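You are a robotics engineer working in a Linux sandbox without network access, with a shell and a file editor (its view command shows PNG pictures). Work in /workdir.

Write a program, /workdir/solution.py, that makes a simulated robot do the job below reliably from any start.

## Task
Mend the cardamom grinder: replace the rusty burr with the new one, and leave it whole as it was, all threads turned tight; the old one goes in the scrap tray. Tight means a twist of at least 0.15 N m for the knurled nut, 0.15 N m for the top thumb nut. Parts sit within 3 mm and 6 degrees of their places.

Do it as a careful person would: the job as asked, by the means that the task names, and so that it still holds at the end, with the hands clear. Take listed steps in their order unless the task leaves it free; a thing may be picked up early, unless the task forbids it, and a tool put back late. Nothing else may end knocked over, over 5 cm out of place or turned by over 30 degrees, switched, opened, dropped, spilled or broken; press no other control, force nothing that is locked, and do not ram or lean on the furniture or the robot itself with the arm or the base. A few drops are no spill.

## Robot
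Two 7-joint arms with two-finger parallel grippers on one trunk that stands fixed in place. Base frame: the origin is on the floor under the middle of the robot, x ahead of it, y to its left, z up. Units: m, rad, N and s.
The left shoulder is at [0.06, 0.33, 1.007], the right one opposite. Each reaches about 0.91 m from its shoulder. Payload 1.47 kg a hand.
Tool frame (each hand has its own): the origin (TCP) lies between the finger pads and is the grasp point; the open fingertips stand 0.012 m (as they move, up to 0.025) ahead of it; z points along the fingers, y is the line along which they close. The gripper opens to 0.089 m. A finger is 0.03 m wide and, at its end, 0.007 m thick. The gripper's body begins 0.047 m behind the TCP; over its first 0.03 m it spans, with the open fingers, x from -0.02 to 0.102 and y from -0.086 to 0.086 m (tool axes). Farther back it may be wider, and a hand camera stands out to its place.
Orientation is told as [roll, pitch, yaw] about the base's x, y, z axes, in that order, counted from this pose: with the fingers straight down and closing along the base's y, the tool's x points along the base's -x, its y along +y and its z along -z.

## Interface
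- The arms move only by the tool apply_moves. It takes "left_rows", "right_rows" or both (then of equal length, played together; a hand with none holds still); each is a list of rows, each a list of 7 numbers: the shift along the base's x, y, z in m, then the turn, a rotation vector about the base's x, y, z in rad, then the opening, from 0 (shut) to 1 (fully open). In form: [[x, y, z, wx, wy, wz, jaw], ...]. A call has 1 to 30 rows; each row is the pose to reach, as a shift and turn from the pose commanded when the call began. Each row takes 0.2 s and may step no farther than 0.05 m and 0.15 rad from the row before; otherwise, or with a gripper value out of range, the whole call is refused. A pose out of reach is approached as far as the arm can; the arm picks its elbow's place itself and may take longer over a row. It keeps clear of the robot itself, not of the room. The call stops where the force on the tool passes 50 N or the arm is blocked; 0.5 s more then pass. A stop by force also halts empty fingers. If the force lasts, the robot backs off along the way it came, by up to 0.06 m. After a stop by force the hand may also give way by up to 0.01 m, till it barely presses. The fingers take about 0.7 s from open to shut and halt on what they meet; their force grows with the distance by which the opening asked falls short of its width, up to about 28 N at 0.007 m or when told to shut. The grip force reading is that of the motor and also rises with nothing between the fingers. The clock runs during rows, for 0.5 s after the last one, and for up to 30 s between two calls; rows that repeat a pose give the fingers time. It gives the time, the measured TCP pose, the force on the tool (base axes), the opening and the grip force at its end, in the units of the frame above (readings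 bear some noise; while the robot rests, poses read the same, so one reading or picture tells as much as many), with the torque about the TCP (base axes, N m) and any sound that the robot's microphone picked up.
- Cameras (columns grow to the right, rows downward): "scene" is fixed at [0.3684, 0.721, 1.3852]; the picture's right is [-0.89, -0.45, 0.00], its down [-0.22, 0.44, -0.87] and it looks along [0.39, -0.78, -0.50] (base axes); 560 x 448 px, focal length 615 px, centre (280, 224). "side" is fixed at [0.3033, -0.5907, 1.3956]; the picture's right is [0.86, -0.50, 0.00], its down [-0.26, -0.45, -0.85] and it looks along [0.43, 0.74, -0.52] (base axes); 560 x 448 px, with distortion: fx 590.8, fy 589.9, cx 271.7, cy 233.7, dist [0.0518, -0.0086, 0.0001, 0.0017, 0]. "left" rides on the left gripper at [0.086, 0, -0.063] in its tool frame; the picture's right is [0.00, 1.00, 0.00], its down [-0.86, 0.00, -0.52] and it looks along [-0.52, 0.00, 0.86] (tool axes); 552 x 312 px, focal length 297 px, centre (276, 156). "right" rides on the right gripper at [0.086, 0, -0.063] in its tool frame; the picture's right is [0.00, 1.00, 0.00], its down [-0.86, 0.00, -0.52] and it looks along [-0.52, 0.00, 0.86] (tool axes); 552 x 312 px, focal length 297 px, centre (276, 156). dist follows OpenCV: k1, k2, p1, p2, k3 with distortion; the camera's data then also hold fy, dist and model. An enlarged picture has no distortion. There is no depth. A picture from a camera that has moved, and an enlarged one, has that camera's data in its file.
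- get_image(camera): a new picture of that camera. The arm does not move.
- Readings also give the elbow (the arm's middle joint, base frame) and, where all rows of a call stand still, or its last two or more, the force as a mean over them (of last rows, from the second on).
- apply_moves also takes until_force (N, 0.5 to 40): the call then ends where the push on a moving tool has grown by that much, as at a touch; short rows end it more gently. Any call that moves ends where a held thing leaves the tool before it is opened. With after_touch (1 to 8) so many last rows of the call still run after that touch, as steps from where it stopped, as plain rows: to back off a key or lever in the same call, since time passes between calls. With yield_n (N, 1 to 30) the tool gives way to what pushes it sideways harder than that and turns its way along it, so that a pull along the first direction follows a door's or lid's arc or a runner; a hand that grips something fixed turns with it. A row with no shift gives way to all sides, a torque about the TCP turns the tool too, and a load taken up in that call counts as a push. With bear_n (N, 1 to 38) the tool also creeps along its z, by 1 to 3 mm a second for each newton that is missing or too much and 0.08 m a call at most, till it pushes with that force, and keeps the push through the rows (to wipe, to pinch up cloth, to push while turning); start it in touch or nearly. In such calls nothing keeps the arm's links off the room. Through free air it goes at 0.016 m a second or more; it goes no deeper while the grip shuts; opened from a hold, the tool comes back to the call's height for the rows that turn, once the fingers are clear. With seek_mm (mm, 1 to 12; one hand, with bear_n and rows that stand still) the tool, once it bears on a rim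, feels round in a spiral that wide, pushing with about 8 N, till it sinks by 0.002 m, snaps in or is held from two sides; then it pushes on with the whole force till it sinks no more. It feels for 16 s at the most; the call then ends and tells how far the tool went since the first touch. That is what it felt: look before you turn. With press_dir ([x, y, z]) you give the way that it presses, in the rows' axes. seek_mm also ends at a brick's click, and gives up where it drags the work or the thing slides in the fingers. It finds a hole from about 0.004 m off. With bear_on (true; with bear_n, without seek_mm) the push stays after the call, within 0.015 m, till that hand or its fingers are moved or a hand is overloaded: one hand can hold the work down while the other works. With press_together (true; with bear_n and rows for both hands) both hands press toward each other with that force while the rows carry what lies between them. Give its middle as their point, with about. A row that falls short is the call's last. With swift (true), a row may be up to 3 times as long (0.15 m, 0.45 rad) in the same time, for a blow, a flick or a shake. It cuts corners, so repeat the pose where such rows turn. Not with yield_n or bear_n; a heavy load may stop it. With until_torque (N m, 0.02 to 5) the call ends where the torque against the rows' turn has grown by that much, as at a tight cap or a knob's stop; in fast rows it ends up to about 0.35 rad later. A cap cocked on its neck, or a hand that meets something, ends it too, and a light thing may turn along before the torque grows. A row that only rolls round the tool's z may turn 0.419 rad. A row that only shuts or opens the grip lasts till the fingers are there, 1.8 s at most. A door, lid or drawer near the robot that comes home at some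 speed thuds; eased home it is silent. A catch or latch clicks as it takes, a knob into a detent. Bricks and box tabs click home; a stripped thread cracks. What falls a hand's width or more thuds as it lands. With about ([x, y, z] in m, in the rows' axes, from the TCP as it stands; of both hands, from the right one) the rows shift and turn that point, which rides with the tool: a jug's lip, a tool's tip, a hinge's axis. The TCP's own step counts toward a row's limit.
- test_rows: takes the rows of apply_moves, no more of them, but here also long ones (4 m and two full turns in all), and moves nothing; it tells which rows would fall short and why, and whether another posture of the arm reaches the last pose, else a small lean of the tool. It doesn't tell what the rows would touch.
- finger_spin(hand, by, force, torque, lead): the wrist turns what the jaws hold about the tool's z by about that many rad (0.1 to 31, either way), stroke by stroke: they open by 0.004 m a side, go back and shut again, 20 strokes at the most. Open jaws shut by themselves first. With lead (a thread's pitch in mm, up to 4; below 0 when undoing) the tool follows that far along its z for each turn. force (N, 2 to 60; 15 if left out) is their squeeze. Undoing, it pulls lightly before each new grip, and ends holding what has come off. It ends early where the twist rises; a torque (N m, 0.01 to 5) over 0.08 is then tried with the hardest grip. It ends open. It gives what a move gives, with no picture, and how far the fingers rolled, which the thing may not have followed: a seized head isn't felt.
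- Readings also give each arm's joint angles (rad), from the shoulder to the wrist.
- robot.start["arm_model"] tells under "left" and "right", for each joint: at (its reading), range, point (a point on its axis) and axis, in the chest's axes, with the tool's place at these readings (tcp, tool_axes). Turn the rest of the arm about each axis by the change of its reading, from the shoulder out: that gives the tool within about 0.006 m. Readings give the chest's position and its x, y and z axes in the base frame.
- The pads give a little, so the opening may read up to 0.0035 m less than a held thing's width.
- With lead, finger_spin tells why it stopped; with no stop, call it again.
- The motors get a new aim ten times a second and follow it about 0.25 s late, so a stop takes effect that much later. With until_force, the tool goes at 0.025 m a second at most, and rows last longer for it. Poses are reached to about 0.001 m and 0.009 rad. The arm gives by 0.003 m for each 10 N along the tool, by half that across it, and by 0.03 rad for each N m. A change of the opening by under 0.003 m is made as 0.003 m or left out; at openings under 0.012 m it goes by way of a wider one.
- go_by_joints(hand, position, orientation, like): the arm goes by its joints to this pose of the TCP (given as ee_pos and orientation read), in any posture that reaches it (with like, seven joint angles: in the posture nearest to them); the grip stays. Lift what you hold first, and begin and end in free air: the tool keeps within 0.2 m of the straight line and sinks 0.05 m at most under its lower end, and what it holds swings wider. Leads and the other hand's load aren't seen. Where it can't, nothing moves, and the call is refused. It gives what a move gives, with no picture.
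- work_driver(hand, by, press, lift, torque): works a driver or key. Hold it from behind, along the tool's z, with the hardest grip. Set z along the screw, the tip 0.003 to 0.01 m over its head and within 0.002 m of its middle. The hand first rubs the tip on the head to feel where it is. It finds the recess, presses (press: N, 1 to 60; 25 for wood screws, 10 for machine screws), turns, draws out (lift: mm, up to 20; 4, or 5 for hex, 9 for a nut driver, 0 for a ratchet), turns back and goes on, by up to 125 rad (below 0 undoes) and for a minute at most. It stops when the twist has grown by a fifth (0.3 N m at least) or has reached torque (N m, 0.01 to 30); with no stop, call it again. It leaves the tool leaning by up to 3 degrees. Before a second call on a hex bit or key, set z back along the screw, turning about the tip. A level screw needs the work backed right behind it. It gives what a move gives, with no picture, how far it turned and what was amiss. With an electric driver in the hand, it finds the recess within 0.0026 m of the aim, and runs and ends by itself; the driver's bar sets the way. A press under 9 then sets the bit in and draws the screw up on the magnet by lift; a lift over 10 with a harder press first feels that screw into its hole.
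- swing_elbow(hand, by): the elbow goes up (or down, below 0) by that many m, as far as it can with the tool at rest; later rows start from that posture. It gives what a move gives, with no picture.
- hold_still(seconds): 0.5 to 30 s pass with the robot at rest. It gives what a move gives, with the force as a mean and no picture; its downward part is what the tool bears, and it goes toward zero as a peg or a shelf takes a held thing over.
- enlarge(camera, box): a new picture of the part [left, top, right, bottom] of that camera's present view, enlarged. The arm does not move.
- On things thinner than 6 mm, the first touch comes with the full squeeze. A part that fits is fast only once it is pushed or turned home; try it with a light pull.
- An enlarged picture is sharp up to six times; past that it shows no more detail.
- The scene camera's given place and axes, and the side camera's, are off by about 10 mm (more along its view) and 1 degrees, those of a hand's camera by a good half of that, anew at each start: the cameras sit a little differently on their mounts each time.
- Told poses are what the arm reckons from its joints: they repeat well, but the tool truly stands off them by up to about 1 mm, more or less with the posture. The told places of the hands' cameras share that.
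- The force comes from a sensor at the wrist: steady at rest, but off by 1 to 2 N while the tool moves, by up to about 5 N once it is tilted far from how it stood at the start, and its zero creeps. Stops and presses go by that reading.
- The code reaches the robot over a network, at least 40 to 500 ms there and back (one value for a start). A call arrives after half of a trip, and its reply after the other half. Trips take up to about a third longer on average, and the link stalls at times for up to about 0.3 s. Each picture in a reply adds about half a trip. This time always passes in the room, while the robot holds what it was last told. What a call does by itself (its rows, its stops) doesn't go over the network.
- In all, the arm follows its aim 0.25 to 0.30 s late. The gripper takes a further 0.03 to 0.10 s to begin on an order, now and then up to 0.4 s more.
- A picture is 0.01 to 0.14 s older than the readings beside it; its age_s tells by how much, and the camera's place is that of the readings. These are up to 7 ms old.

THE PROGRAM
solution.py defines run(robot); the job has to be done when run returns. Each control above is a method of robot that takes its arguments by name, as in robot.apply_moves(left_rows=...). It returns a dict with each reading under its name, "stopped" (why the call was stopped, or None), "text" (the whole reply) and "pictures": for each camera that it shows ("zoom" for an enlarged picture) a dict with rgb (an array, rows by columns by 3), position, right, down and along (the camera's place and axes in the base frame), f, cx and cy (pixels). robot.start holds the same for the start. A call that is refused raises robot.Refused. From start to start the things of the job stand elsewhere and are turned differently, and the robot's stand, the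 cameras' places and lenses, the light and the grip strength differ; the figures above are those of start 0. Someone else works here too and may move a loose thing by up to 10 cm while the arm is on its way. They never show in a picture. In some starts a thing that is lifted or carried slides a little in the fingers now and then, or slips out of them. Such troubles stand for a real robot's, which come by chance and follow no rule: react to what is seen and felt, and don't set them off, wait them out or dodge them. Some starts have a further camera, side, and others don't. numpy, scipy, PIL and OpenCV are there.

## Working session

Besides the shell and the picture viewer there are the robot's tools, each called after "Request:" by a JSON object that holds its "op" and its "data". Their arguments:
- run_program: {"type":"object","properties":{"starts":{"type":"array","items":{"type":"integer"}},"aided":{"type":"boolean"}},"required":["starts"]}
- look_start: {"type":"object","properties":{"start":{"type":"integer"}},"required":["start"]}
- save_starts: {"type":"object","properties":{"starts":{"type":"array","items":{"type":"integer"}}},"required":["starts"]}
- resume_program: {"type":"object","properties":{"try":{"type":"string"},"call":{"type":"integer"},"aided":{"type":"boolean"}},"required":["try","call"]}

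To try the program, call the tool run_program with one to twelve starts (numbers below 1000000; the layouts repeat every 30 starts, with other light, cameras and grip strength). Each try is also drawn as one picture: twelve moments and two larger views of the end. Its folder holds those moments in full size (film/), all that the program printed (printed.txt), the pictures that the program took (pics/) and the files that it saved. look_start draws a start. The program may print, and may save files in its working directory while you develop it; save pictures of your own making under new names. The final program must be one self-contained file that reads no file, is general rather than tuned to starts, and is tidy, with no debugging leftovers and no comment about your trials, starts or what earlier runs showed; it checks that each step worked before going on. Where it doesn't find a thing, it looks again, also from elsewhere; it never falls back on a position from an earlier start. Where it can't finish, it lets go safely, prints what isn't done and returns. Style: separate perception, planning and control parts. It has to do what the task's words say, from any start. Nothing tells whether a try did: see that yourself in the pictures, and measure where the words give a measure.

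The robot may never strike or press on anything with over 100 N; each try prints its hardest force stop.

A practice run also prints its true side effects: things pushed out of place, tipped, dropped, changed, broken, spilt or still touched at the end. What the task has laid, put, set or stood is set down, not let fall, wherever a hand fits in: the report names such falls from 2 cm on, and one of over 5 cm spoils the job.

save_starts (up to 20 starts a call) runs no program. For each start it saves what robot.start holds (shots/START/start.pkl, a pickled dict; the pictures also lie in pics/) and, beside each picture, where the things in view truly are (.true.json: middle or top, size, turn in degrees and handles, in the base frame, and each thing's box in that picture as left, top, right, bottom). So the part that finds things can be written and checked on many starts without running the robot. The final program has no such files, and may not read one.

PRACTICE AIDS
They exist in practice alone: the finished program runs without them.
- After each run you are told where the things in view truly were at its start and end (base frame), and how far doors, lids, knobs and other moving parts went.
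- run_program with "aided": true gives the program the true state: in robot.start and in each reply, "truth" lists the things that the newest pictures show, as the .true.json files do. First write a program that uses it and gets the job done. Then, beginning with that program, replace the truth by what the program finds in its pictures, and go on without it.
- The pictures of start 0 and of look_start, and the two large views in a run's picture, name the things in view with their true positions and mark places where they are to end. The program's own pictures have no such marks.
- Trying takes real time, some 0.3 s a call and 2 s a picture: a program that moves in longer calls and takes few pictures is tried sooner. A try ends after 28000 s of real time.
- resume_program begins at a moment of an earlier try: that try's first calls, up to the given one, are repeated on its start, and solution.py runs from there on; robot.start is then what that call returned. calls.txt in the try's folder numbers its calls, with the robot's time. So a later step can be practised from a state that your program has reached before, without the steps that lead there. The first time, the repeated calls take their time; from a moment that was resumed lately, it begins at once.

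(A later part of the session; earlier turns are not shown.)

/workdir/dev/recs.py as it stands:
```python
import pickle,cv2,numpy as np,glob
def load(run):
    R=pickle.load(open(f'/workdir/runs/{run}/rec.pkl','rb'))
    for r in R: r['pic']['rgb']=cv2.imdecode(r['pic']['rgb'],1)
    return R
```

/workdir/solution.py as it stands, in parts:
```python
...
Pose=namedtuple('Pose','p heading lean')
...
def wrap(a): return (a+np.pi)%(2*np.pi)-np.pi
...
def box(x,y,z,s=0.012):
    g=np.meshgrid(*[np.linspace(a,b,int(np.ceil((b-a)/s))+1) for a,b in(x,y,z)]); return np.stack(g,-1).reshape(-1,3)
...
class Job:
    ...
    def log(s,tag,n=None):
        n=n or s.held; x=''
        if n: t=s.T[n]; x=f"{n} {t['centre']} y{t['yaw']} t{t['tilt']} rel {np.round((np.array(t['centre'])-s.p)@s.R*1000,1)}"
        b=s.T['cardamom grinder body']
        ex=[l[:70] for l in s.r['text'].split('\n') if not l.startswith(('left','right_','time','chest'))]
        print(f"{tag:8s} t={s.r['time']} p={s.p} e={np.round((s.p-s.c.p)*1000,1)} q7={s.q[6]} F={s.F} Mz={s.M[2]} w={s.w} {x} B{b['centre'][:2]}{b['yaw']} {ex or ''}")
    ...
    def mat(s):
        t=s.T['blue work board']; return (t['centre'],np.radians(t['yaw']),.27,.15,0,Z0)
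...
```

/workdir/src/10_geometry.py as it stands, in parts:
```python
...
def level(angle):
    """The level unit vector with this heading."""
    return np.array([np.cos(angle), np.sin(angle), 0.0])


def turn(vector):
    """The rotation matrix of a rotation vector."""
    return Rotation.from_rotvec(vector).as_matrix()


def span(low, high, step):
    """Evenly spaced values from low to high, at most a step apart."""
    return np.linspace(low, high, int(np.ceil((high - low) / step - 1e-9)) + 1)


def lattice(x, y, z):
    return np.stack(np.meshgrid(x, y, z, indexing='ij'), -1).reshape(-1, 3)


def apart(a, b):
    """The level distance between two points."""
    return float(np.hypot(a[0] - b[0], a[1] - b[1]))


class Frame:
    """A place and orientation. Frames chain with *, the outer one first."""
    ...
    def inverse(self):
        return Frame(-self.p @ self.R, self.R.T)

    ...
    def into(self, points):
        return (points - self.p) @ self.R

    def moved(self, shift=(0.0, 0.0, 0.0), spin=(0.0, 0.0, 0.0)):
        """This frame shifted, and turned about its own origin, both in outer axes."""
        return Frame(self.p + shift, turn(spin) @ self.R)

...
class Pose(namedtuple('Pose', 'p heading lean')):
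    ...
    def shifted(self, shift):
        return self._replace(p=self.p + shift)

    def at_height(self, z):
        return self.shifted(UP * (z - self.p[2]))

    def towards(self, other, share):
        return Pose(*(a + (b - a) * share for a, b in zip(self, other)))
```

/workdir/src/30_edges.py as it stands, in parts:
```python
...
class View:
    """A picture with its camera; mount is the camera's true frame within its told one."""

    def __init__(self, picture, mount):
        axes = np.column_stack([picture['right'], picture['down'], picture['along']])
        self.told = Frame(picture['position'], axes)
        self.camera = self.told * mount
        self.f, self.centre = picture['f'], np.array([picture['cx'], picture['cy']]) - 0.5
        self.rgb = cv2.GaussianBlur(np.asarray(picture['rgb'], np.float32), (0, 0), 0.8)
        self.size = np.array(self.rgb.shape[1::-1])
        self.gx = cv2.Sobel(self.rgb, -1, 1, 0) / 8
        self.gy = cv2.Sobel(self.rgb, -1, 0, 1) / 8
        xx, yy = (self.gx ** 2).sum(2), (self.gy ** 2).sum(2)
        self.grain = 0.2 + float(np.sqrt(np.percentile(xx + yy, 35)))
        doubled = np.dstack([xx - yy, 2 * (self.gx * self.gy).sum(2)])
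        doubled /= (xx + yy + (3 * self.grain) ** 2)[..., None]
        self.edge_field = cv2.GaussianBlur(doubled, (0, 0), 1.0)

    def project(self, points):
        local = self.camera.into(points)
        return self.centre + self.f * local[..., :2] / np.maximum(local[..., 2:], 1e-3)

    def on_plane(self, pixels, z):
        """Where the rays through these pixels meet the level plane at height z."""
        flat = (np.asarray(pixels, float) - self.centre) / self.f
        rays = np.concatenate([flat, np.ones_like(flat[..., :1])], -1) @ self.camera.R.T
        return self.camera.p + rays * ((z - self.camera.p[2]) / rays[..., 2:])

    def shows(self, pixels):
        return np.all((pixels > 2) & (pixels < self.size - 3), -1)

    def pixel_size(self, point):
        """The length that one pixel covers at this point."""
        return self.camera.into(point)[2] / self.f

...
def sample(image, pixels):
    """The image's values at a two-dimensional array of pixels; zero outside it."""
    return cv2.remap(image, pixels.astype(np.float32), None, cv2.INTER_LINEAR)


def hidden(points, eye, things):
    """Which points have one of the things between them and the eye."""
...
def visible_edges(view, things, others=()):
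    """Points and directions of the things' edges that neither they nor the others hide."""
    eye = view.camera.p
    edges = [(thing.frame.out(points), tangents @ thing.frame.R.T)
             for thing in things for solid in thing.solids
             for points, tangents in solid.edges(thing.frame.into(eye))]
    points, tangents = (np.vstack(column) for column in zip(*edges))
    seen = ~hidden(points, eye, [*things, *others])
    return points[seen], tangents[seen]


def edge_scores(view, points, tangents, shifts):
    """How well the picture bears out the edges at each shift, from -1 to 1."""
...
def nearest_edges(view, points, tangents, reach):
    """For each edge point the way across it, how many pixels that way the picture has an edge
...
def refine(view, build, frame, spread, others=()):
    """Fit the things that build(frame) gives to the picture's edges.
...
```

```bash
cd /workdir && python3 - <<'E'
import pickle,numpy as np
S=[pickle.load(open(f'shots/{s}/start.pkl','rb')) for s in range(30)]
print([k for k in S[0]])
print({str(s['chest position'])+str(s['chest axes']) for s in S})
for k in('left_ee_pos','right_ee_pos','right_orientation','left_orientation'):
    a=np.array([s[k] for s in S]); print(k,a.min(0),a.max(0))
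p=S[0]['pictures']['left']; print({k:v for k,v in p.items() if k!='rgb'})
E
grep -h -o "stopped[^']*" runs/*/log.txt runs/*/printed.txt | sed 's/[0-9.]\+/N/g' | sort | uniq -c; head -c 700 runs/010_start12/calls.txt; grep -h "test_rows" -A3 dev/e*.py | head -20; python3 - <<'E'
import sys; sys.path[:0]=['/workdir/dev']
from recs import load
R=load('010_start12'); print(R[0]['T'].keys()); print(R[0]['T']['scrap'],R[0]['T']['blue work board'],[r['T']['grinder crank']['yaw'] for r in R[-7:]])
E
```

```text
['stopped', 'text', 'time', 'left_ee_pos', 'left_orientation', 'left_force', 'left_moment', 'left_grip_width', 'left_finger_force', 'left_joint angles', 'left_elbow', 'right_ee_pos', 'right_orientation', 'right_force', 'right_moment', 'right_grip_width', 'right_finger_force', 'right_joint angles', 'right_elbow', 'chest position', 'chest axes', 'pictures', 'arm_model']
{'[-0.0001, -0.0, 1.007][[1.0, 0.0, 0.0], [0.0, 1.0, 0.0], [0.0, 0.0, 1.0]]', '[-0.0001, -0.0, 1.007][[1.0, 0.0004, 0.0], [-0.0004, 1.0, 0.0], [0.0, 0.0, 1.0]]', '[-0.0003, 0.0002, 1.0071][[1.0, 0.0004, 0.0], [-0.0004, 1.0, 0.0], [0.0, 0.0, 1.0]]', '[-0.0, -0.0001, 1.007][[1.0, 0.0004, 0.0], [-0.0004, 1.0, 0.0], [0.0, 0.0, 1.0]]', '[-0.0, 0.0001, 1.0071][[1.0, 0.0004, 0.0], [-0.0004, 1.0, 0.0], [0.0, 0.0, 1.0]]', '[-0.0, -0.0, 1.0071][[1.0, 0.0, 0.0], [0.0, 1.0, 0.0], [0.0, 0.0, 1.0]]', '[-0.0001, 0.0, 1.0069][[1.0, 0.0, 0.0], [0.0, 1.0, 0.0], [0.0, 0.0, 1.0]]', '[0.0, 0.0, 1.007][[1.0, 0.0004, 0.0], [-0.0004, 1.0, 0.0], [0.0, 0.0, 1.0]]', '[0.0, -0.0, 1.007][[1.0, 0.0, 0.0], [0.0, 1.0, 0.0], [0.0, 0.0, 1.0]]', '[-0.0, -0.0001, 1.0071][[1.0, 0.0, 0.0], [0.0, 1.0, 0.0], [0.0, 0.0, 1.0]]', '[0.0002, 0.0002, 1.007][[1.0, 0.0004, 0.0], [-0.0004, 1.0, 0.0], [0.0, 0.0, 1.0]]', '[0.0001, 0.0001, 1.0071][[1.0, 0.0004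, 0.0], [-0.0004, 1.0, 0.0], [0.0, 0.0, 1.0]]', '[0.0, 0.0002, 1.007][[1.0, 0.0, 0.0], [0.0, 1.0, 0.0], [0.0, 0.0, 1.0]]', '[-0.0001, 0.0, 1.0069][[1.0, 0.0004, 0.0], [-0.0004, 1.0, 0.0], [0.0, 0.0, 1.0]]', '[-0.0001, 0.0, 1.0071][[1.0, 0.0004, 0.0], [-0.0004, 1.0, 0.0], [0.0, 0.0, 1.0]]', '[-0.0003, -0.0001, 1.007][[1.0, 0.0004, 0.0], [-0.0004, 1.0, 0.0], [0.0, 0.0, 1.0]]', '[-0.0001, -0.0002, 1.007][[1.0, 0.0, 0.0], [0.0, 1.0, 0.0], [0.0, 0.0, 1.0]]', '[-0.0001, 0.0001, 1.0071][[1.0, 0.0004, 0.0], [-0.0004, 1.0, 0.0], [0.0, 0.0, 1.0]]', '[-0.0, -0.0001, 1.0072][[1.0, 0.0, 0.0], [0.0, 1.0, 0.0], [0.0, 0.0, 1.0]]', '[0.0001, -0.0003, 1.0069][[1.0, 0.0, 0.0], [0.0, 1.0, 0.0], [0.0, 0.0, 1.0]]', '[0.0001, 0.0, 1.007][[1.0, 0.0, 0.0], [0.0, 1.0, 0.0], [0.0, 0.0, 1.0]]', '[0.0001, -0.0, 1.0072][[1.0, 0.0004, 0.0], [-0.0004, 1.0, 0.0], [0.0, 0.0, 1.0]]', '[0.0002, 0.0001, 1.0072][[1.0, 0.0004, 0.0], [-0.0004, 1.0, 0.0], [0.0, 0.0, 1.0]]', '[0.0001, -0.0001, 1.007][[1.0, 0.0, 0.0], [0.0, 1.0, 0.0], [0.0, 0.0, 1.0]]', '[-0.0001, -0.0, 1.0071][[1.0, 0.0004, 0.0], [-0.0004, 1.0, 0.0], [0.0, 0.0, 1.0]]', '[-0.0001, 0.0001, 1.0068][[1.0, 0.0004, 0.0], [-0.0004, 1.0, 0.0], [0.0, 0.0, 1.0]]', '[0.0, -0.0, 1.0069][[1.0, 0.0004, 0.0], [-0.0004, 1.0, 0.0], [0.0, 0.0, 1.0]]'}
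left_ee_pos [0.2966 0.1457 1.0662] [0.4229 0.6535 1.1643]
right_ee_pos [ 0.3565 -0.1644  1.066 ] [ 0.4948 -0.0218  1.1717]
right_orientation [-0.002 -0.003  0.   ] [0.002 0.002 0.004]
left_orientation [-0.004 -0.004 -0.002] [0.002 0.002 0.004]
{'position': array([0.2346, 0.2249, 1.2244]), 'right': array([-3.e-04,  1.e+00, -1.e-04]), 'down': array([8.564e-01, 3.000e-04, 5.163e-01]), 'along': array([ 0.5163, -0.    , -0.8564]), 'f': 296.7, 'cx': 276.0, 'cy': 156.0, 'age_s': 0.038}
      3 stopped
     41 stopped in row N (left hand): the force on the tool changed by as much
      8 stopped in row N (left hand): the force on the tool changed by as much as was asked; the commanded pose now lies on the row
      1 stopped in row N (left hand): the held thing left the tool; the comma
      3 stopped in row N (left hand): the torque grew by the amount asked; the
      1 stopped: it has come off its thread and is still held
1 2.6 s apply_moves
2 5.7 s go_by_joints
3 5.7 s get_image
4 5.8 s enlarge
5 5.9 s enlarge
6 7.9 s apply_moves
7 7.9 s enlarge
8 9.7 s apply_moves
9 9.7 s enlarge
10 11.5 s apply_moves
11 11.6 s enlarge
12 14.4 s apply_moves
13 14.4 s enlarge
14 16.2 s apply_moves
15 18.0 s apply_moves
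16 18.0 s enlarge
17 18.8 s apply_moves
18 19.9 s apply_moves
19 23.2 s apply_moves
20 27.4 s apply_moves
21 32.7 s apply_moves
22 36.1 s apply_moves
23 41.4 s apply_moves
24 44.8 s apply_moves
25 49.8 s apply_moves
26 53.2 s apply_moves
27 57.8 s apply_moves
28 61.1 s apply_moves
29 65.7 s apply_moves
30 69.1 s apply_moves
31 69.8 s apply_moves
32 70.6 s apply_moves
33 75.2 s apply_moves
34 78.6 s apply_moves    print(robot.test_rows(left_rows=[[0.03,0,0,0,0,0,.5],[0.03,0,-0.01,0,0,0,.5],[0.03,0,-0.02,0,0,0,.5],[0.03,0,-0.03,0,0,0,.5]])['text'])
    r=robot.get_image(camera='left'); print([x for x in r['truth'] if x['name'] in('blue work board','grinder leaflet','scrap tray')])
    a.go(X(0.945)); a.show(); print(a.q)
    a.go(X(0.921)); a.show(); print(a.q)
dict_keys(['cardamom grinder body', 'new burr', 'grinding ring', 'grinder hopper', 'grinder crank', 'knurled nut', 'top thumb nut', 'rusty burr', 'scrap', 'clean tag', 'dry tag', 'tag block', 'blue work board', 'scrap tray'])
{'name': 'scrap', 'top': [0.707, -0.074, 0.741], 'size': [0.084, 0.104], 'yaw': 23.0} {'name': 'blue work board', 'centre': [0.726, 0.099, 0.731], 'size': [0.54, 0.3, 0.012], 'yaw': -90.0, 'tilt': 0, 'foot_top_z': [0.725, 0.737]} [22.0, -91.0, -90.0, -90.0, -89.0, -89.0, -100.0]
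```

```bash
cd /workdir && cat > src/20_models.py <<'E'
# ======================================================================================
# Models of the things
# ======================================================================================

class Lathe:
    """A solid of revolution about an upright axis.

    Its profile is a closed line of (radius, height) corners. The corners listed as rims show
    as circles; the sides that begin at the corners listed as flanks show in outline.
    """
    CELL = 0.25 * MM

    def __init__(self, profile, rims=(), flanks=(), at=(0, 0)):
        self.profile = np.array(profile, float) * MM
        self.rims, self.flanks = rims, flanks
        self.at = np.array([*at, 0.0]) * MM
        self.centred = not self.at.any()
        radius, top = self.profile.max(0)
        self.low = self.at + [-radius, -radius, self.profile[:, 1].min()]
        self.high = self.at + [radius, radius, top]
        section = np.zeros((int(top / self.CELL) + 3, int(1.5 * radius / self.CELL) + 3), np.uint8)
        cv2.fillPoly(section, [np.round(self.profile / self.CELL).astype(np.int32)], 1)
        self.section = cv2.erode(section, np.ones((5, 5), np.uint8))
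        self.surface = np.vstack([self.at + circle(r, int(8 + 600 * r), z) for r, z in self.profile])

    def holds(self, points):
        """Which points within the solid's bounds lie in it."""
        r = np.hypot(points[..., 0] - self.at[0], points[..., 1] - self.at[1])
        row, column = (points[..., 2] / self.CELL).astype(int), (r / self.CELL).astype(int)
        return self.section[row, column] > 0

    def edges(self, eye):
        """Points on the edges that an eye there may see, and the edges' directions."""
        for r, z in self.profile[list(self.rims)]:
            out = circle(1.0, int(12 + 1800 * r))
            yield self.at + r * out + z * UP, np.cross(UP, out)
        x, y, height = eye - self.at
        for i in self.flanks:
            (r0, z0), (r1, z1) = self.profile[i:i + 2]
            cosine = (r0 + (r1 - r0) / (z1 - z0) * (height - z0)) / max(np.hypot(x, y), 1e-6)
            for side in (-1, 1) if abs(cosine) < 1 else ():
                out = level(np.arctan2(y, x) + side * np.arccos(cosine))
                yield straight_edge(self.at + r0 * out + z0 * UP, self.at + r1 * out + z1 * UP)


class Block:
    """A box. The sides of its top that run along the named axes show as edges."""
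    centred = False

    def __init__(self, x, y, z, shows=''):
        self.low, self.high = np.array([x, y, z], float).T * MM
        self.shows = shows
        points = lattice(*(span(a, b, 0.01) for a, b in zip(self.low, self.high)))
        self.surface = points[~self.holds(points)]

    def holds(self, points):
        return np.all((points > self.low + 0.4 * MM) & (points < self.high - 0.4 * MM), -1)

    def edges(self, eye):
        (x0, y0, _), (x1, y1, z) = self.low, self.high
        sides = {'x': [((x0, y, z), (x1, y, z)) for y in (y0, y1)],
                 'y': [((x, y0, z), (x, y1, z)) for x in (x0, x1)]}
        for axis in self.shows:
            for a, b in sides[axis]:
                yield straight_edge(np.array(a), np.array(b))


def circle(radius, count, z=0.0):
    angles = np.linspace(0, 2 * np.pi, count, endpoint=False)
    return np.column_stack([radius * np.cos(angles), radius * np.sin(angles), np.full(count, z)])


def straight_edge(a, b):
    length = np.linalg.norm(b - a)
    count = int(3 + 300 * length)
    shares = (np.arange(count)[:, None] + 0.5) / count
    return a + (b - a) * shares, np.tile((b - a) / length, (count, 1))


def surface_of(solids):
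    return np.vstack([solid.surface for solid in solids])


Thing = namedtuple('Thing', 'solids frame')


class Part:
    """A part of the grinder. Its frame lies at its foot, on the axis of its bore.

    seat: the height of its foot when fitted.  width: what the jaws close on.
    grip: the fingertips' height over its foot.  leans: the tool's leans that serve at the shaft.
    face: a circle (radius, height) on its top that shows its colour, which is warm or grey.
    period: the turn after which it looks the same, 0 if it is round.
    pitch: its thread's, 0 if it has none.  twist: the torque to tighten it with.
    """

    def __init__(self, name, solids, seat, width, grip, face, warm,
                 leans=(0.0,), period=0.0, pitch=0.0, twist=0.0):
        self.name, self.solids, self.warm, self.leans = name, solids, warm, leans
        self.seat, self.width, self.grip, self.pitch = np.array([seat, width, grip, pitch]) * MM
        self.period, self.twist = period, twist
        self.face = circle(face[0] * MM, 8, face[1] * MM)
        self.surface = surface_of(solids)
        self.height = self.surface[:, 2].max()
        self.radius = np.hypot(*self.surface[:, :2].T).max()
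        self.opening = self.width + 0.013

    def at(self, frame):
        return [Thing(self.solids, frame)]


BODY = [
    Block((-68, 68), (-68, 68), (0, 12)),
    Block((-59.7, 59.7), (-59.7, 59.7), (12, 67.2), shows='xy'),
    *(Lathe([(0, 68), (3.5, 68), (3.5, 69.1), (0, 69.1)], rims=[2], at=(x, y))
      for x in (-47.8, 47.8) for y in (-47.8, 47.8)),
    Lathe([(24.8, 68), (30.8, 68), (30.8, 76.6), (24.8, 76.6)], rims=[2, 3]),
    Lathe([(0, 68), (4.1, 68), (4, 142), (2.75, 143), (3.1, 164), (2, 166), (0, 166)],
          rims=[5], flanks=[1, 3])]
PLATE_HALF, PLATE_TOP, SHAFT_TOP = 0.060, 0.068, 0.166
THREAD_TURNS = 6
TIGHT = 0.15

BURR = [Lathe([(4.3, 0), (14, 0), (8.6, 21), (9, 31.6), (4.3, 31.6)], rims=[3, 4], flanks=[2])]
RUSTY_BURR, NEW_BURR = (
    Part(name, BURR, seat=68, width=18, grip=21.5, face=(6.6, 31.6), warm=warm, leans=(0.66,))
    for name, warm in (('rusty burr', True), ('new burr', False)))
RING = Part(
    'grinding ring',
    [Lathe([(16, 0), (22.7, 0), (22.5, 21), (21.9, 22), (16.2, 22)], rims=[1, 3, 4], flanks=[1])],
    seat=68, width=45.5, grip=12, face=(19, 22), warm=False, leans=(0.66,))
HOPPER = Part(
    'hopper',
    [Lathe([(24, 0), (27, 0), (27, 14), (42.9, 50), (39.8, 50), (24, 14)], rims=[3, 4]),
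     Lathe([(4.5, 38), (9.9, 38), (10, 57.8), (4.5, 57.8)], rims=[2, 3], flanks=[1]),
     Block((-37, 37), (-1.9, 1.9), (38, 45.7), shows='x')],
    seat=76, width=20, grip=40, face=(41.3, 50), warm=True, leans=(0.0, 0.15, 0.3), period=np.pi)
KNURLED_NUT = Part(
    'knurled nut',
    [Lathe([(4.3, 0), (17.1, 0), (17, 9.8), (4.3, 9.8)], rims=[1, 2, 3], flanks=[1])],
    seat=134, width=33, grip=1.5, face=(11, 9.8), warm=False, pitch=1.25, twist=0.26)
CRANK = Part(
    'crank',
    [Lathe([(3.25, 0), (11, 0), (11, 11.8), (3.25, 11.8)], rims=[2, 3]),
     Block((10, 69), (-5.6, 5.6), (0, 3.3), shows='x'),
     Lathe([(0, 3), (4, 3), (4, 8), (8.8, 11), (8.8, 27), (6, 30), (0, 30)],
           flanks=[3], at=(63, 0))],
    seat=144, width=22, grip=1.8, face=(7, 11.8), warm=False, period=2 * np.pi)
THUMB_NUT = Part(
    'thumb nut',
    [Lathe([(0, 0), (12.1, 0), (12, 15), (5, 21), (0, 21)], rims=[1, 2, 3], flanks=[1])],
    seat=156, width=24, grip=1.8, face=(4, 21), warm=True, pitch=1.0, twist=0.22)
ABOVE_BURR = [RING, HOPPER, KNURLED_NUT, CRANK, THUMB_NUT]

TRAY = [Block((-55, 55), (-45, 45), (0, 4)),
        *(Block((-55, 55), y, (0, 22)) for y in ((-45, -41), (41, 45))),
        *(Block(x, (-45, 45), (0, 22)) for x in ((-55, -51), (51, 55)))]
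TRAY_INSIDE, TRAY_FLOOR = np.array([0.051, 0.041]), 0.004
MAT_THICKNESS = 0.012

HAND = [Block((-20, 20), (-65, 65), (-77, -46)), Block((-40, 40), (-60, 60), (-150, -77)),
        Block((-45, 45), (-45, 45), (-270, -150)), Block((66, 106), (-25, 25), (-80, -45))]
CAMERA_IN_TOOL = Frame((0.0862, 0.0, -0.0631),
                       [[0.0, -0.856, -0.517], [1.0, 0.0, 0.0], [0.0, -0.517, 0.856]])
SHOULDER = np.array([0.06, 0.33, 1.007])
FULL_OPENING = 0.089


def finger_reach(opening):
    """How far the fingertips stand ahead of the TCP; they swing on an arc."""
    return np.sqrt(0.055 ** 2 - (0.0355 - (FULL_OPENING - opening) / 2) ** 2) - 0.030


def finger_solids(opening):
    """The two fingers in the tool frame."""
    tip, pad = finger_reach(opening) / MM, opening / 2 / MM
    steps = [(15, 8, (tip - 20, tip)), (15, 22, (tip - 45, tip - 20)),
             (18, max(40, 60 - pad), (-50, tip - 45))]
    return [Block((-half, half), sorted((side * pad, side * (pad + thick))), z)
            for half, thick, z in steps for side in (-1, 1)]


def within(frame, half_sizes, points):
    """Which points lie over the rectangle round this frame."""
    return np.all(np.abs(frame.into(points)[..., :2]) < half_sizes, -1)


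class Scene:
    """What is known of where the things are."""

    def __init__(self):
        self.mat = self.mat_halves = self.tray = self.body = None
        self.stack = {part: Frame(UP * part.seat) for part in (RUSTY_BURR, *ABOVE_BURR)}
        self.loose = {}

    def place_of(self, part):
        return self.body * self.stack[part] if part in self.stack else self.loose[part]

    def forget(self, part):
        self.stack.pop(part, None)
        self.loose.pop(part, None)

    def grinder(self, body, without=()):
        """The body, put at this frame, and the parts on its shaft."""
        return [Thing(BODY, body)] + [Thing(part.solids, body * frame)
                                      for part, frame in self.stack.items() if part not in without]

    def strewn(self, without=()):
        """The things that are not on the grinder's shaft."""
        tray = [Thing(TRAY, self.tray)] if self.tray else []
        return tray + [Thing(part.solids, frame)
                       for part, frame in self.loose.items() if part not in without]

    def things(self, without=()):
        return self.grinder(self.body, without) + self.strewn(without)

    def on_mat(self, points, margin=0.0):
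        return within(self.mat, self.mat_halves - margin, points)

    def in_tray(self, points, margin=0.0):
        return within(self.tray, TRAY_INSIDE - margin, points)

    def grounded(self, points):
        """These points, put on whatever level surface lies there."""
        height = np.where(self.on_mat(points), 0.0, -MAT_THICKNESS)
        if self.tray:
            height[self.in_tray(points)] = TRAY_FLOOR
        if self.body:
            height[within(self.body, PLATE_HALF, points)] = PLATE_TOP
        return np.column_stack([points[:, :2], self.mat.p[2] + height])


E
python3 - <<'E'
p='/workdir/src/30_edges.py'; s=open(p).read()
s=s.replace('''        self.edge_field = cv2.GaussianBlur(doubled, (0, 0), 1.0)
''','''        self.edge_field = cv2.GaussianBlur(doubled, (0, 0), 1.0)
        self.tool = self.told * CAMERA_IN_TOOL.inverse()
        self.in_the_way = []
''')
s=s.replace('''    """A picture with its camera; mount is the camera's true frame within its told one."""
''','''    """A picture of the hand camera; mount is the camera's true frame within its told one.

    in_the_way lists the things that ride with the camera: the fingers and what they hold.
    """
''')
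s=s.replace('''    seen = ~hidden(points, eye, [*things, *others])
    return points[seen], tangents[seen]
''','''    seen = ~hidden(points, eye, [*things, *others, *view.in_the_way])
    return points[seen], tangents[seen]
''')
open(p,'w').write(s)
E
cat > src/32_finding.py <<'E'
def borne_out(fit, support=0.55):
    return fit is not None and fit.count >= 20 and fit.support >= support


def warmth(rgb):
    """Red against blue: above zero for brass and rust, about zero for steel, below for the mat."""
    return (rgb[..., 0] - rgb[..., 2]) / (rgb[..., 0] + rgb[..., 2] + 10)


def is_blue(rgb):
    return (warmth(rgb) < -0.12) & (rgb[..., 2] > 1.08 * rgb[..., 1])


def is_red(rgb):
    return rgb[..., 0] > 2.0 * np.maximum(rgb[..., 1], rgb[..., 2]) + 5


def colour_suits(view, part, faces):
    """For each row of points on the part's face, whether they mostly have its colour."""
    pixels = view.project(faces)
    tint = warmth(sample(view.rgb, pixels))
    right = tint > 0.16 if part.warm else np.abs(tint) < 0.16
    return (right & view.shows(pixels)).mean(-1) >= 0.35


def patch(view, colour, z):
    """The rectangle round the largest patch of a colour: its frame and half sizes, long first."""
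    mask = cv2.morphologyEx(colour(view.rgb).astype(np.uint8), cv2.MORPH_OPEN, np.ones((5, 5)))
    outlines = cv2.findContours(mask, cv2.RETR_EXTERNAL, cv2.CHAIN_APPROX_SIMPLE)[0]
    if not outlines:
        return None, np.zeros(2)
    outline = view.on_plane(max(outlines, key=cv2.contourArea)[:, 0], z)
    centre, sizes, degrees = cv2.minAreaRect(outline[:, :2].astype(np.float32))
    yaw = np.radians(degrees + 90 * (sizes[1] > sizes[0]))
    return Frame.upright((*centre, z), yaw), np.sort(sizes)[::-1] / 2


def find_mat(view, z):
    frame, halves = patch(view, is_blue, z)
    return (frame, halves) if halves.min() > 0.1 else None


def find_tray(view, z):
    rim = TRAY[1].high[2]
    frame, halves = patch(view, is_red, z + rim)
    return frame.moved(-UP * rim) if np.abs(halves - TRAY[0].high[:2]).max() < 0.008 else None


def best_yaw(view, things, frame, limit=np.pi):
    """The frame, turned about the upright to where the things' off-axis edges fit best."""
    edges = [(thing.frame.out(points) - frame.p, tangents @ thing.frame.R.T)
             for thing in things for solid in thing.solids if not solid.centred
             for points, tangents in solid.edges(thing.frame.into(view.camera.p))]
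    if not edges:
        return frame
    arms, tangents = (np.vstack(column) for column in zip(*edges))

    def score(angle):
        back = turn(UP * angle).T
        return edge_scores(view, arms @ back + frame.p, tangents @ back, np.zeros((1, 3)))[0]

    return frame.moved(spin=UP * max(span(-limit, limit, 0.02), key=score))


def track(view, build, frame, radius, spread, others=(), rises=(0.0,), yaw_limit=0.0):
    """Find things within a radius of where they are expected, at one of the given rises."""
    points, tangents = visible_edges(view, build(frame), others)
    few = slice(None, None, 1 + len(points) // 200)
    across = span(-radius, radius, 2 * view.pixel_size(frame.p + UP * 0.02))
    shifts = lattice(across, across, rises)
    frame = frame.moved(shifts[edge_scores(view, points[few], tangents[few], shifts).argmax()])
    if yaw_limit:
        frame = best_yaw(view, build(frame), frame, yaw_limit)
    return refine(view, build, frame, spread, others)


STANDING = np.array([0.002, 0.002, 0.0004, 0.002, 0.002, 0.03])
LOOSELY = np.array([0.002, 0.002, 0.002, 0.04, 0.04, 0.03])


def sweep(view, build, rests, places, count):
    """The most promising frames: one of the rests (frames at the origin) at one of the places."""
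    cells = np.unique(np.floor(places[:, :2] / 0.16), axis=0, return_inverse=True)[1].ravel()
    best, choice = np.full(len(places), -1.0), np.zeros(len(places), int)
    for cell in np.unique(cells):
        members = np.flatnonzero(cells == cell)
        middle = places[members].mean(0)
        for index, rest in enumerate(rests):
            points, tangents = visible_edges(view, build(rest.moved(middle)))
            few = slice(None, None, 1 + len(points) // 120)
            scores = edge_scores(view, points[few], tangents[few], places[members] - middle)
            choice[members[scores > best[members]]] = index
            best[members] = np.maximum(best[members], scores)
    for _ in range(min(count, len(places))):
        top = best.argmax()
        yield rests[choice[top]].moved(places[top])
        best[np.linalg.norm(places - places[top], axis=1) < 0.008] = -1


def places_in_view(view, scene, centre, radius):
    """A fine grid of places on the level surfaces round a centre, as far as the view shows."""
    across = span(-radius, radius, 2 * view.pixel_size(centre))
    places = scene.grounded(centre + lattice(across, across, [0.0]))
    return places[scene.on_mat(places, -0.15) & view.shows(view.project(places))]


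def find_grinder(view, scene):
    """Search the whole mat for the grinder."""
    places = places_in_view(view, scene, scene.mat.p, scene.mat_halves[0])
    places = places[scene.on_mat(places, 0.02)] * [1, 1, 0] + UP * scene.mat.p[2]
    fits = []
    for frame in sweep(view, scene.grinder, [Frame()], places, 5):
        frame = best_yaw(view, scene.grinder(frame), frame)
        fits.append(track(view, scene.grinder, frame, 0.006, STANDING * [1, 1, 20, 1, 1, 1],
                          rises=span(-0.04, 0.04, 0.01), yaw_limit=0.1))
    return max(fits, key=lambda fit: fit.support, default=None)


def track_grinder(view, scene, radius=0.008):
    start = Frame.upright((*scene.body.p[:2], scene.mat.p[2]), scene.body.yaw)
    return track(view, scene.grinder, start, radius, STANDING, scene.strewn())


def track_on_shaft(view, scene, part, lowest, highest, yaw, yaw_limit):
    """Fit a part on the shaft, its foot between these heights over the grinder's."""
    frame = Frame.upright(scene.body.p + UP * lowest, yaw)
    return track(view, part.at, frame, 0.0015, LOOSELY, scene.things(without=[part]),
                 span(0, highest - lowest, 0.0007), yaw_limit)


def track_loose(view, scene, part, radius):
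    """Fit a part near the place where it was last known to lie."""
    frame = scene.loose[part]
    fit = track(view, part.at, frame, radius, LOOSELY * [1, 1, 0.4, 0.5, 0.5, 2],
                scene.things(without=[part]), yaw_limit=0.3 * (frame.tilt < 0.3))
    return fit if colour_suits(view, part, fit.frame.out(part.face)[None])[0] else None


def find_loose(view, scene, part, centre, radius):
    """Search round a centre for a part that stands somewhere."""
    others = scene.things(without=[part])
    places = places_in_view(view, scene, centre, radius)
    suits = [colour_suits(view, part, some[:, None] + part.face)
             for some in np.array_split(places, 1 + len(places) // 20000) if len(some)]
    places = places[np.concatenate(suits)] if suits else places
    for other, frame in scene.loose.items():
        if other is not part:
            places = places[np.linalg.norm(places - frame.p, axis=1) > 0.012]
    fits = [refine(view, part.at, best_yaw(view, part.at(frame), frame), STANDING, others)
            for frame in sweep(view, part.at, [Frame()], places, 8)]
    return max(fits, key=lambda fit: fit.support * min(fit.count, 40), default=None)


def ground_looks(view, colour, points, things):
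    """Whether those points of the ground that are in sight have this colour."""
    pixels = view.project(points)
    near = [hidden(points + shift, view.camera.p, [*things, *view.in_the_way])
            for shift in circle(0.005, 6)]
    seen = view.shows(pixels) & ~np.any(near, 0)
    return np.count_nonzero(~colour(sample(view.rgb, pixels[None])[0][seen])) <= 3


def calibrate(sightings, build):
    """The camera's mount and the grinder's frame, from views of it and its fit in each."""
    matches = []
    for view, frame in sightings:
        points, tangents = visible_edges(view, build(frame))
        normals, offsets, found = nearest_edges(view, points, tangents, 2.0)
        pixels = view.project(points) + offsets[:, None] * normals
        matches.append((view, frame.into(points[found]), pixels[found], normals[found]))
    first = sightings[0][1]

    def unpack(values):
        return Frame(values[:3], turn(values[3:6])), first.moved(values[6:9], UP * values[9])

    def misses(values):
        mount, body = unpack(values)
        across = []
        for view, points, pixels, normals in matches:
            view.camera = view.told * mount
            across.append(((view.project(body.out(points)) - pixels) * normals).sum(1))
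        return np.concatenate(across)

    rough = least_squares(misses, np.zeros(10), x_scale=MM)
    fine = least_squares(misses, rough.x, x_scale=MM, loss='soft_l1', f_scale=0.7)
    return (*unpack(fine.x), float(np.median(np.abs(fine.fun))))


class Camera:
    """The left hand's camera."""
    OVERVIEW = [[(left, top, left + 207, top + 117) for left in (69, 276)] for top in (0, 117)]

    def __init__(self, robot):
        self.robot = robot
        self.mount = Frame()
        self.whole = View(robot.start['pictures']['left'], self.mount)

    def enlarged(self, box):
        return self.robot.enlarge(camera='left', box=[int(v) for v in box])['pictures']['zoom']

    def close_up(self, tool, point, radius):
        """A view that shows at least this radius round the point, if the camera can."""
        lens = self.whole
        lens.camera = tool * CAMERA_IN_TOOL * self.mount
        half_height = np.clip(radius / lens.pixel_size(point), 30, lens.size[1] / 2)
        half = np.floor(lens.size * half_height / lens.size[1])
        middle = np.clip(np.round(lens.project(point)), half, lens.size - half)
        return View(self.enlarged([*(middle - half), *(middle + half)]), self.mount)

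    def overview(self):
        """A sharp view of what lies beyond the fingers, put together from four enlargements."""
        tiles = [[self.enlarged(box) for box in row] for row in self.OVERVIEW]
        rgb = np.vstack([np.hstack([tile['rgb'] for tile in row]) for row in tiles])
        return View({**tiles[0][0], 'rgb': rgb}, self.mount)


E
cat > src/40_planning.py <<'E'
# ======================================================================================
# Planning
# ======================================================================================

WRIST_RANGE = 2.85
HOVER = 0.070
OVER_SHAFT = SHAFT_TOP + 0.007
STRAIGHT_DOWN = 0.543


def azimuth(point):
    """The heading from the shoulder to the point; the wrist is mid-range at this heading."""
    return float(np.arctan2(point[1] - SHOULDER[1], point[0] - SHOULDER[0]))


def spare_reach(points, heading, lean):
    """How much farther the arm could stretch with the TCP at these points."""
    along = Pose(np.zeros(3), heading, lean).frame.R[:, 2]
    to_wrist = points - 0.247 * along - SHOULDER
    ahead = to_wrist @ along
    aside = np.sqrt((to_wrist ** 2).sum(-1) - ahead ** 2)
    return 0.6475 - np.hypot(ahead, aside - 0.076)


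def within_reach(pose):
    """The pose, drawn towards the shoulder as far as it must be."""
    for _ in range(100):
        if spare_reach(*pose) >= 0:
            break
        pose = pose.shifted(-0.002 * level(azimuth(pose.p)))
    return pose


def wrist_angle(heading, point):
    return wrap(heading - np.arctan2(point[..., 1] - SHOULDER[1], point[..., 0] - SHOULDER[0]))


def wrist_limit(lean):
    return WRIST_RANGE if abs(lean) < 0.25 else 1.75


def easiest(heading, point):
    """The heading, give or take full turns, that twists the wrist least."""
    return azimuth(point) + float(wrist_angle(heading, point))


def grasp_pose(part, foot, heading, lean):
    """The pose to grip an upright part; leaning fingers take it with their lower corners."""
    pad = np.array([-0.013 * min(1.0, lean / 0.5), 0.0, finger_reach(part.width)])
    return Pose(foot + UP * part.grip - Pose(np.zeros(3), heading, lean).frame.out(pad), heading, lean)


def placing_pose(in_hand, foot, heading):
    """The pose that holds a part upright with its foot there; in_hand is its frame in the tool."""
    lean = float(np.arctan2(in_hand.R[0, 2], -in_hand.R[2, 2]))
    return Pose(foot - Pose(np.zeros(3), heading, lean).frame.out(in_hand.p), heading, lean)


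def lookouts(middle):
    """Poses from which the camera looks straight down at the work, first from over its middle."""
    for x, y, height in ((-0.07, 0.0, 0.60), (0.06, 0.10, 0.42), (0.04, -0.12, 0.42),
                         (-0.10, 0.22, 0.45), (-0.10, -0.20, 0.45)):
        pose = Pose(np.zeros(3), 0.0, STRAIGHT_DOWN)
        yield within_reach(pose.shifted(middle + [x, y, height] - pose.frame.out(CAMERA_IN_TOOL.p)))


def calibration_poses(body):
    """Poses well over the grinder that see it with the hand turned every way."""
    heading = azimuth(body.p)
    upright = within_reach(Pose(body.p + UP * 0.235 - 0.02 * level(heading), heading, 0.0))
    return [Pose(body.p + UP * 0.245, heading, 0.75), upright,
            upright._replace(heading=heading + 2.1), upright._replace(heading=heading - 2.1)]


def hand_points(opening):
    return surface_of(HAND + finger_solids(opening))


def underside(points):
    """The lowest of the points in each narrow upright column."""
    points = points[np.argsort(points[:, 2])]
    columns = np.floor(points[:, :2] / 0.005).astype(int) @ [1000, 1]
    return points[np.unique(columns, return_index=True)[1]]


class Terrain:
    """A map of heights. What lies beside and behind the mat is unknown, so it counts as high."""
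    CELL, CELLS = 0.002, 560

    def __init__(self, scene, things, known=0.05):
        self.corner = scene.mat.p[:2] - self.CELL * self.CELLS / 2
        self.top = scene.mat.p[2]
        self.heights = np.full((self.CELLS, self.CELLS), self.top + 0.19, np.float32)
        self.grown = {}
        corners = scene.mat.out(lattice([-1, 1], [-1, 1], [0]) * [*(scene.mat_halves + known), 0])
        self.heights[self.covered(np.vstack([corners, corners - [0.5, 0, 0]]))] = -np.inf
        self.heights[:self.cells(corners)[:, 0].min()] = -np.inf
        self.heights = np.maximum(self.heights, self.top - MAT_THICKNESS)
        self.add(scene.mat.out(lattice([-1, 1], [-1, 1], [0]) * [*scene.mat_halves, 0]))
        for thing in things:
            for solid in thing.solids:
                self.add(thing.frame.out(solid.surface))

    def cells(self, points):
        return np.clip(((points[..., :2] - self.corner) / self.CELL).astype(np.int32),
                       0, self.CELLS - 1)

    def covered(self, points):
        mask = np.zeros(self.heights.shape, np.uint8)
        cv2.fillConvexPoly(mask, cv2.convexHull(self.cells(points)[:, ::-1].copy()), 1)
        return mask > 0

    def add(self, points):
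        np.maximum(self.heights, points[:, 2].max(), out=self.heights, where=self.covered(points))

    def lift(self, cloud, places, margin):
        """How far the cloud of points must rise from each place to clear all by a level margin."""
        if margin not in self.grown:
            size = 2 * int(round(margin / self.CELL)) + 1
            disc = cv2.getStructuringElement(cv2.MORPH_ELLIPSE, (size, size))
            self.grown[margin] = cv2.dilate(self.heights, disc)
        cells = self.cells(places[..., None, :] + cloud)
        under = self.grown[margin][cells[..., 0], cells[..., 1]]
        return (under - cloud[:, 2]).max(-1) - places[..., 2]

    def room(self, points, pose):
        """The level margin that the tool's points have in this pose, or -1 if they touch."""
        cloud = underside(pose.frame.out(points) - pose.p)
        return next((margin for margin in (0.014, 0.010, 0.006, 0.004, 0.002)
                     if self.lift(cloud, pose.p, margin) <= 0), -1.0)


def plan_path(terrain, points, start, goal, margin, gap):
    """Poses from start to goal that keep the tool's points clear, and no higher than need be."""
    stride = max(apart(start.p, goal.p), 0.08 * abs(goal.heading - start.heading),
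                 0.15 * abs(goal.lean - start.lean))
    if stride < 0.004:
        return [goal]
    shares = span(0, 1, 0.008 / stride)
    poses = [start.towards(goal, s).at_height(min(start.p[2], goal.p[2])) for s in shares]
    for _ in range(2):
        needed = np.array([
            pose.p[2] + max(0, gap + terrain.lift(pose.frame.out(points) - pose.p, pose.p, margin))
            for pose in poses] + [start.p[2], goal.p[2]])
        where = np.array([*shares, 0, 1]) * stride
        heights = [(needed - 3 * np.abs(where - here)).max() for here in where[:-2]]
        poses = [within_reach(pose.at_height(z)) for pose, z in zip(poses, heights)]
        gap = 0.0 if _ == 0 else gap
    return poses + [goal]


def shaft_headings(scene, part, yaw):
    """Headings to hold a part on the shaft with; the jaws lie across a crank's arm or a bar."""
    if not part.period:
        return [azimuth(scene.body.p)]
    turned = [easiest(yaw + angle, scene.body.p) for angle in np.arange(0, 6, part.period)]
    return sorted(turned, key=lambda heading: abs(heading - azimuth(scene.body.p)))


def plan_shaft_grasp(scene, part, frame):
    """The grasp of a part on the shaft with which the arm can also lift it off."""
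    grasps = [grasp_pose(part, frame.p, heading, lean) for lean in part.leans
              for heading in shaft_headings(scene, part, frame.yaw)]
    rise = UP * (scene.body.p[2] + OVER_SHAFT - frame.p[2])
    return max(grasps, key=lambda grasp: min(0.002, spare_reach(*grasp.shifted(rise))))


def plan_pick(scene, terrain, part, frame, lean):
    """The roomiest grasp of an upright part, with this lean if it can be, and its room."""
    points = hand_points(part.opening)
    if part.period:
        turns = [angle + off for angle in np.arange(0, 6, part.period) for off in (0, -0.25, 0.25)]
    else:
        turns = np.arange(0, 2 * np.pi, np.pi / 12) + azimuth(frame.p) - frame.yaw
    best = (-np.inf, None, -1.0)
    for other_lean in (lean, 0.0, 0.25, 0.45, 0.66):
        for angle in turns:
            grasp = grasp_pose(part, frame.p, easiest(frame.yaw + angle, frame.p), other_lean)
            twist = abs(grasp.heading - azimuth(frame.p))
            if twist > wrist_limit(other_lean) or spare_reach(*grasp.shifted(UP * 0.03)) < 0.003:
                continue
            room = terrain.room(points, grasp)
            askew = abs(np.sin(angle)) if part.period else 0.0
            merit = room - 0.002 * twist - 0.03 * askew - 0.012 * (other_lean != lean)
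            if room > 0 and merit > best[0]:
                best = (merit, grasp, room)
        if best[2] >= 0.010:
            break
    return best[1:]


Spot = namedtuple('Spot', 'foot heading')


def best_spot(terrain, part, lean, feet, costs, gap, margin, keep_clear=()):
    """Of these places for the part's foot the cheapest where it and the hand have room."""
    best = (np.inf, None)
    points = hand_points(part.opening)
    for heading in np.arange(-np.pi, np.pi, np.pi / 10):
        grasp = grasp_pose(part, np.zeros(3), heading, lean)
        shape = Frame.upright(np.zeros(3), heading).out(part.surface)
        twist = np.abs(wrist_angle(heading, feet))
        cost = costs + 0.02 * twist
        fit = np.flatnonzero((twist < 1.6) & (cost < best[0])
                             & (spare_reach(feet + grasp.p + UP * 0.05, heading, lean) > 0.006))
        fit = fit[terrain.lift(underside(shape), feet[fit], gap) <= 0.5 * MM]
        fit = fit[terrain.lift(underside(grasp.frame.out(points)), feet[fit], margin) <= 0]
        low = [cloud[cloud[:, 2] < feet[0, 2] + part.height + 0.005, :2] for cloud in keep_clear]
        for index in fit[np.argsort(cost[fit])]:
            outline = (underside(shape) + feet[index])[:, None, :2]
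            if all(np.linalg.norm(outline - cloud, axis=2).min(initial=1) > margin for cloud in low):
                best = (cost[index], Spot(feet[index], easiest(heading, feet[index])))
                break
    return best[1]


def plan_parking(scene, leans):
    """Spots on the mat for the parts that leans lists, with room for the hand at each of them."""
    feet = scene.mat.out(lattice(*(span(-h, h, 0.01) for h in scene.mat_halves), [0.0]))
    keep_clear = []
    if NEW_BURR in scene.loose and NEW_BURR not in leans:
        terrain = Terrain(scene, scene.things(without=[*scene.stack, NEW_BURR]))
        grasp = plan_pick(scene, terrain, NEW_BURR, scene.loose[NEW_BURR], NEW_BURR.leans[0])[0]
        keep_clear += [underside(grasp.frame.out(hand_points(NEW_BURR.opening)))] if grasp else []
    for gap, margin in ((0.030, 0.014), (0.022, 0.010), (0.014, 0.008), (0.008, 0.004)):
        spots, parked, hands = {}, [], list(keep_clear)
        for part in sorted(leans, key=lambda part: -part.width - part.radius):
            gone = [other for other in leans if other.seat >= part.seat]
            terrain = Terrain(scene, scene.things(without=gone) + parked, known=0.05)
            inner = feet[scene.on_mat(feet, gap + min(part.radius, 0.03))]
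            costs = np.linalg.norm(inner - scene.body.p, axis=1)
            spot = best_spot(terrain, part, leans[part], inner, costs, gap, margin, hands)
            if spot is None:
                break
            spots[part] = spot
            parked += part.at(Frame.upright(*spot))
            grasp = grasp_pose(part, *spot, leans[part])
            hands.append(underside(grasp.frame.out(hand_points(part.opening))))
        else:
            return spots
    return None


def plan_scrapping(scene, part, lean):
    """A spot for the part in the tray."""
    across = span(-0.024, 0.024, 0.006)
    feet = scene.tray.out(lattice(across, across, [TRAY_FLOOR]))
    costs = 3 * np.linalg.norm(feet - scene.tray.p, axis=1)
    terrain = Terrain(scene, scene.things())
    spots = (best_spot(terrain, part, lean, feet, costs, 0.008, margin) for margin in (0.010, 0.004))
    return next((spot for spot in spots if spot), None)


E
cat > src/50_control.py <<'E'
# ======================================================================================
# Control
# ======================================================================================

class Mishap(Exception):
    """A step went wrong in a way that another attempt may mend."""


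class Slipped(Mishap):
    """The part has left the fingers."""


class Stuck(Exception):
    """The job can't be finished."""


class Arm:
    """The left arm. Its poses are those that the hand camera tells, so both agree."""
    DOWN = np.diag([-1.0, 1.0, -1.0])
    EASY_POSTURE = [0.2, 0.1, 0.25, 1.5, -0.1, 0.9, 0.45]
    ROLL_STEP, TURN_STEP = 0.41, 0.135

    def __init__(self, robot):
        self.robot = robot
        self.reading = robot.start
        self.aim = None
        self.drift = np.zeros(3)
        self.jaw = FULL_OPENING
        self.gripped = None

    @property
    def tool(self):
        turned = Rotation.from_euler('xyz', self.reading['left_orientation']).as_matrix()
        return Frame(self.reading['left_ee_pos'] + self.drift, turned @ self.DOWN)

    @property
    def force(self):
        return np.array(self.reading['left_force'])

    @property
    def twist(self):
        return self.reading['left_moment'][2]

    @property
    def opening(self):
        return self.reading['left_grip_width']

    @property
    def wrist(self):
        return self.reading['left_joint angles'][6]

    def clear_other_arm(self):
        """Swing the right arm aside about its shoulder."""
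        arm = np.array(self.reading['right_ee_pos']) - SHOULDER * [1, -1, 1]
        rows = [[*(turn(UP * angle) @ arm - arm), 0, 0, angle, 1] for angle in -span(0, 0.9, 0.08)]
        self.reading = self.robot.apply_moves(right_rows=np.array(rows[1:]).tolist())

    def unfold(self, pose):
        """Go to a pose in the posture that all later moves keep."""
        angles = Rotation.from_matrix(pose.frame.R @ self.DOWN).as_euler('xyz')
        self.reading = self.robot.go_by_joints(hand='left', position=(pose.p - self.drift).tolist(),
                                               orientation=angles.tolist(), like=self.EASY_POSTURE)
        self.aim = pose

    def align(self, tool):
        """Take note of where a picture, taken in free air, tells that the tool is."""
        shift = tool.p - self.tool.p
        self.drift += shift
        self.aim = self.aim.shifted((shift + tool.p - self.aim.p) / 2)

    def measured_pose(self, near):
        tool = self.tool
        heading = np.arctan2(tool.R[0, 1], -tool.R[1, 1])
        lean = np.arctan2(tool.R[2, 0], -tool.R[2, 2])
        return Pose(tool.p, near.heading + wrap(heading - near.heading), float(lean))

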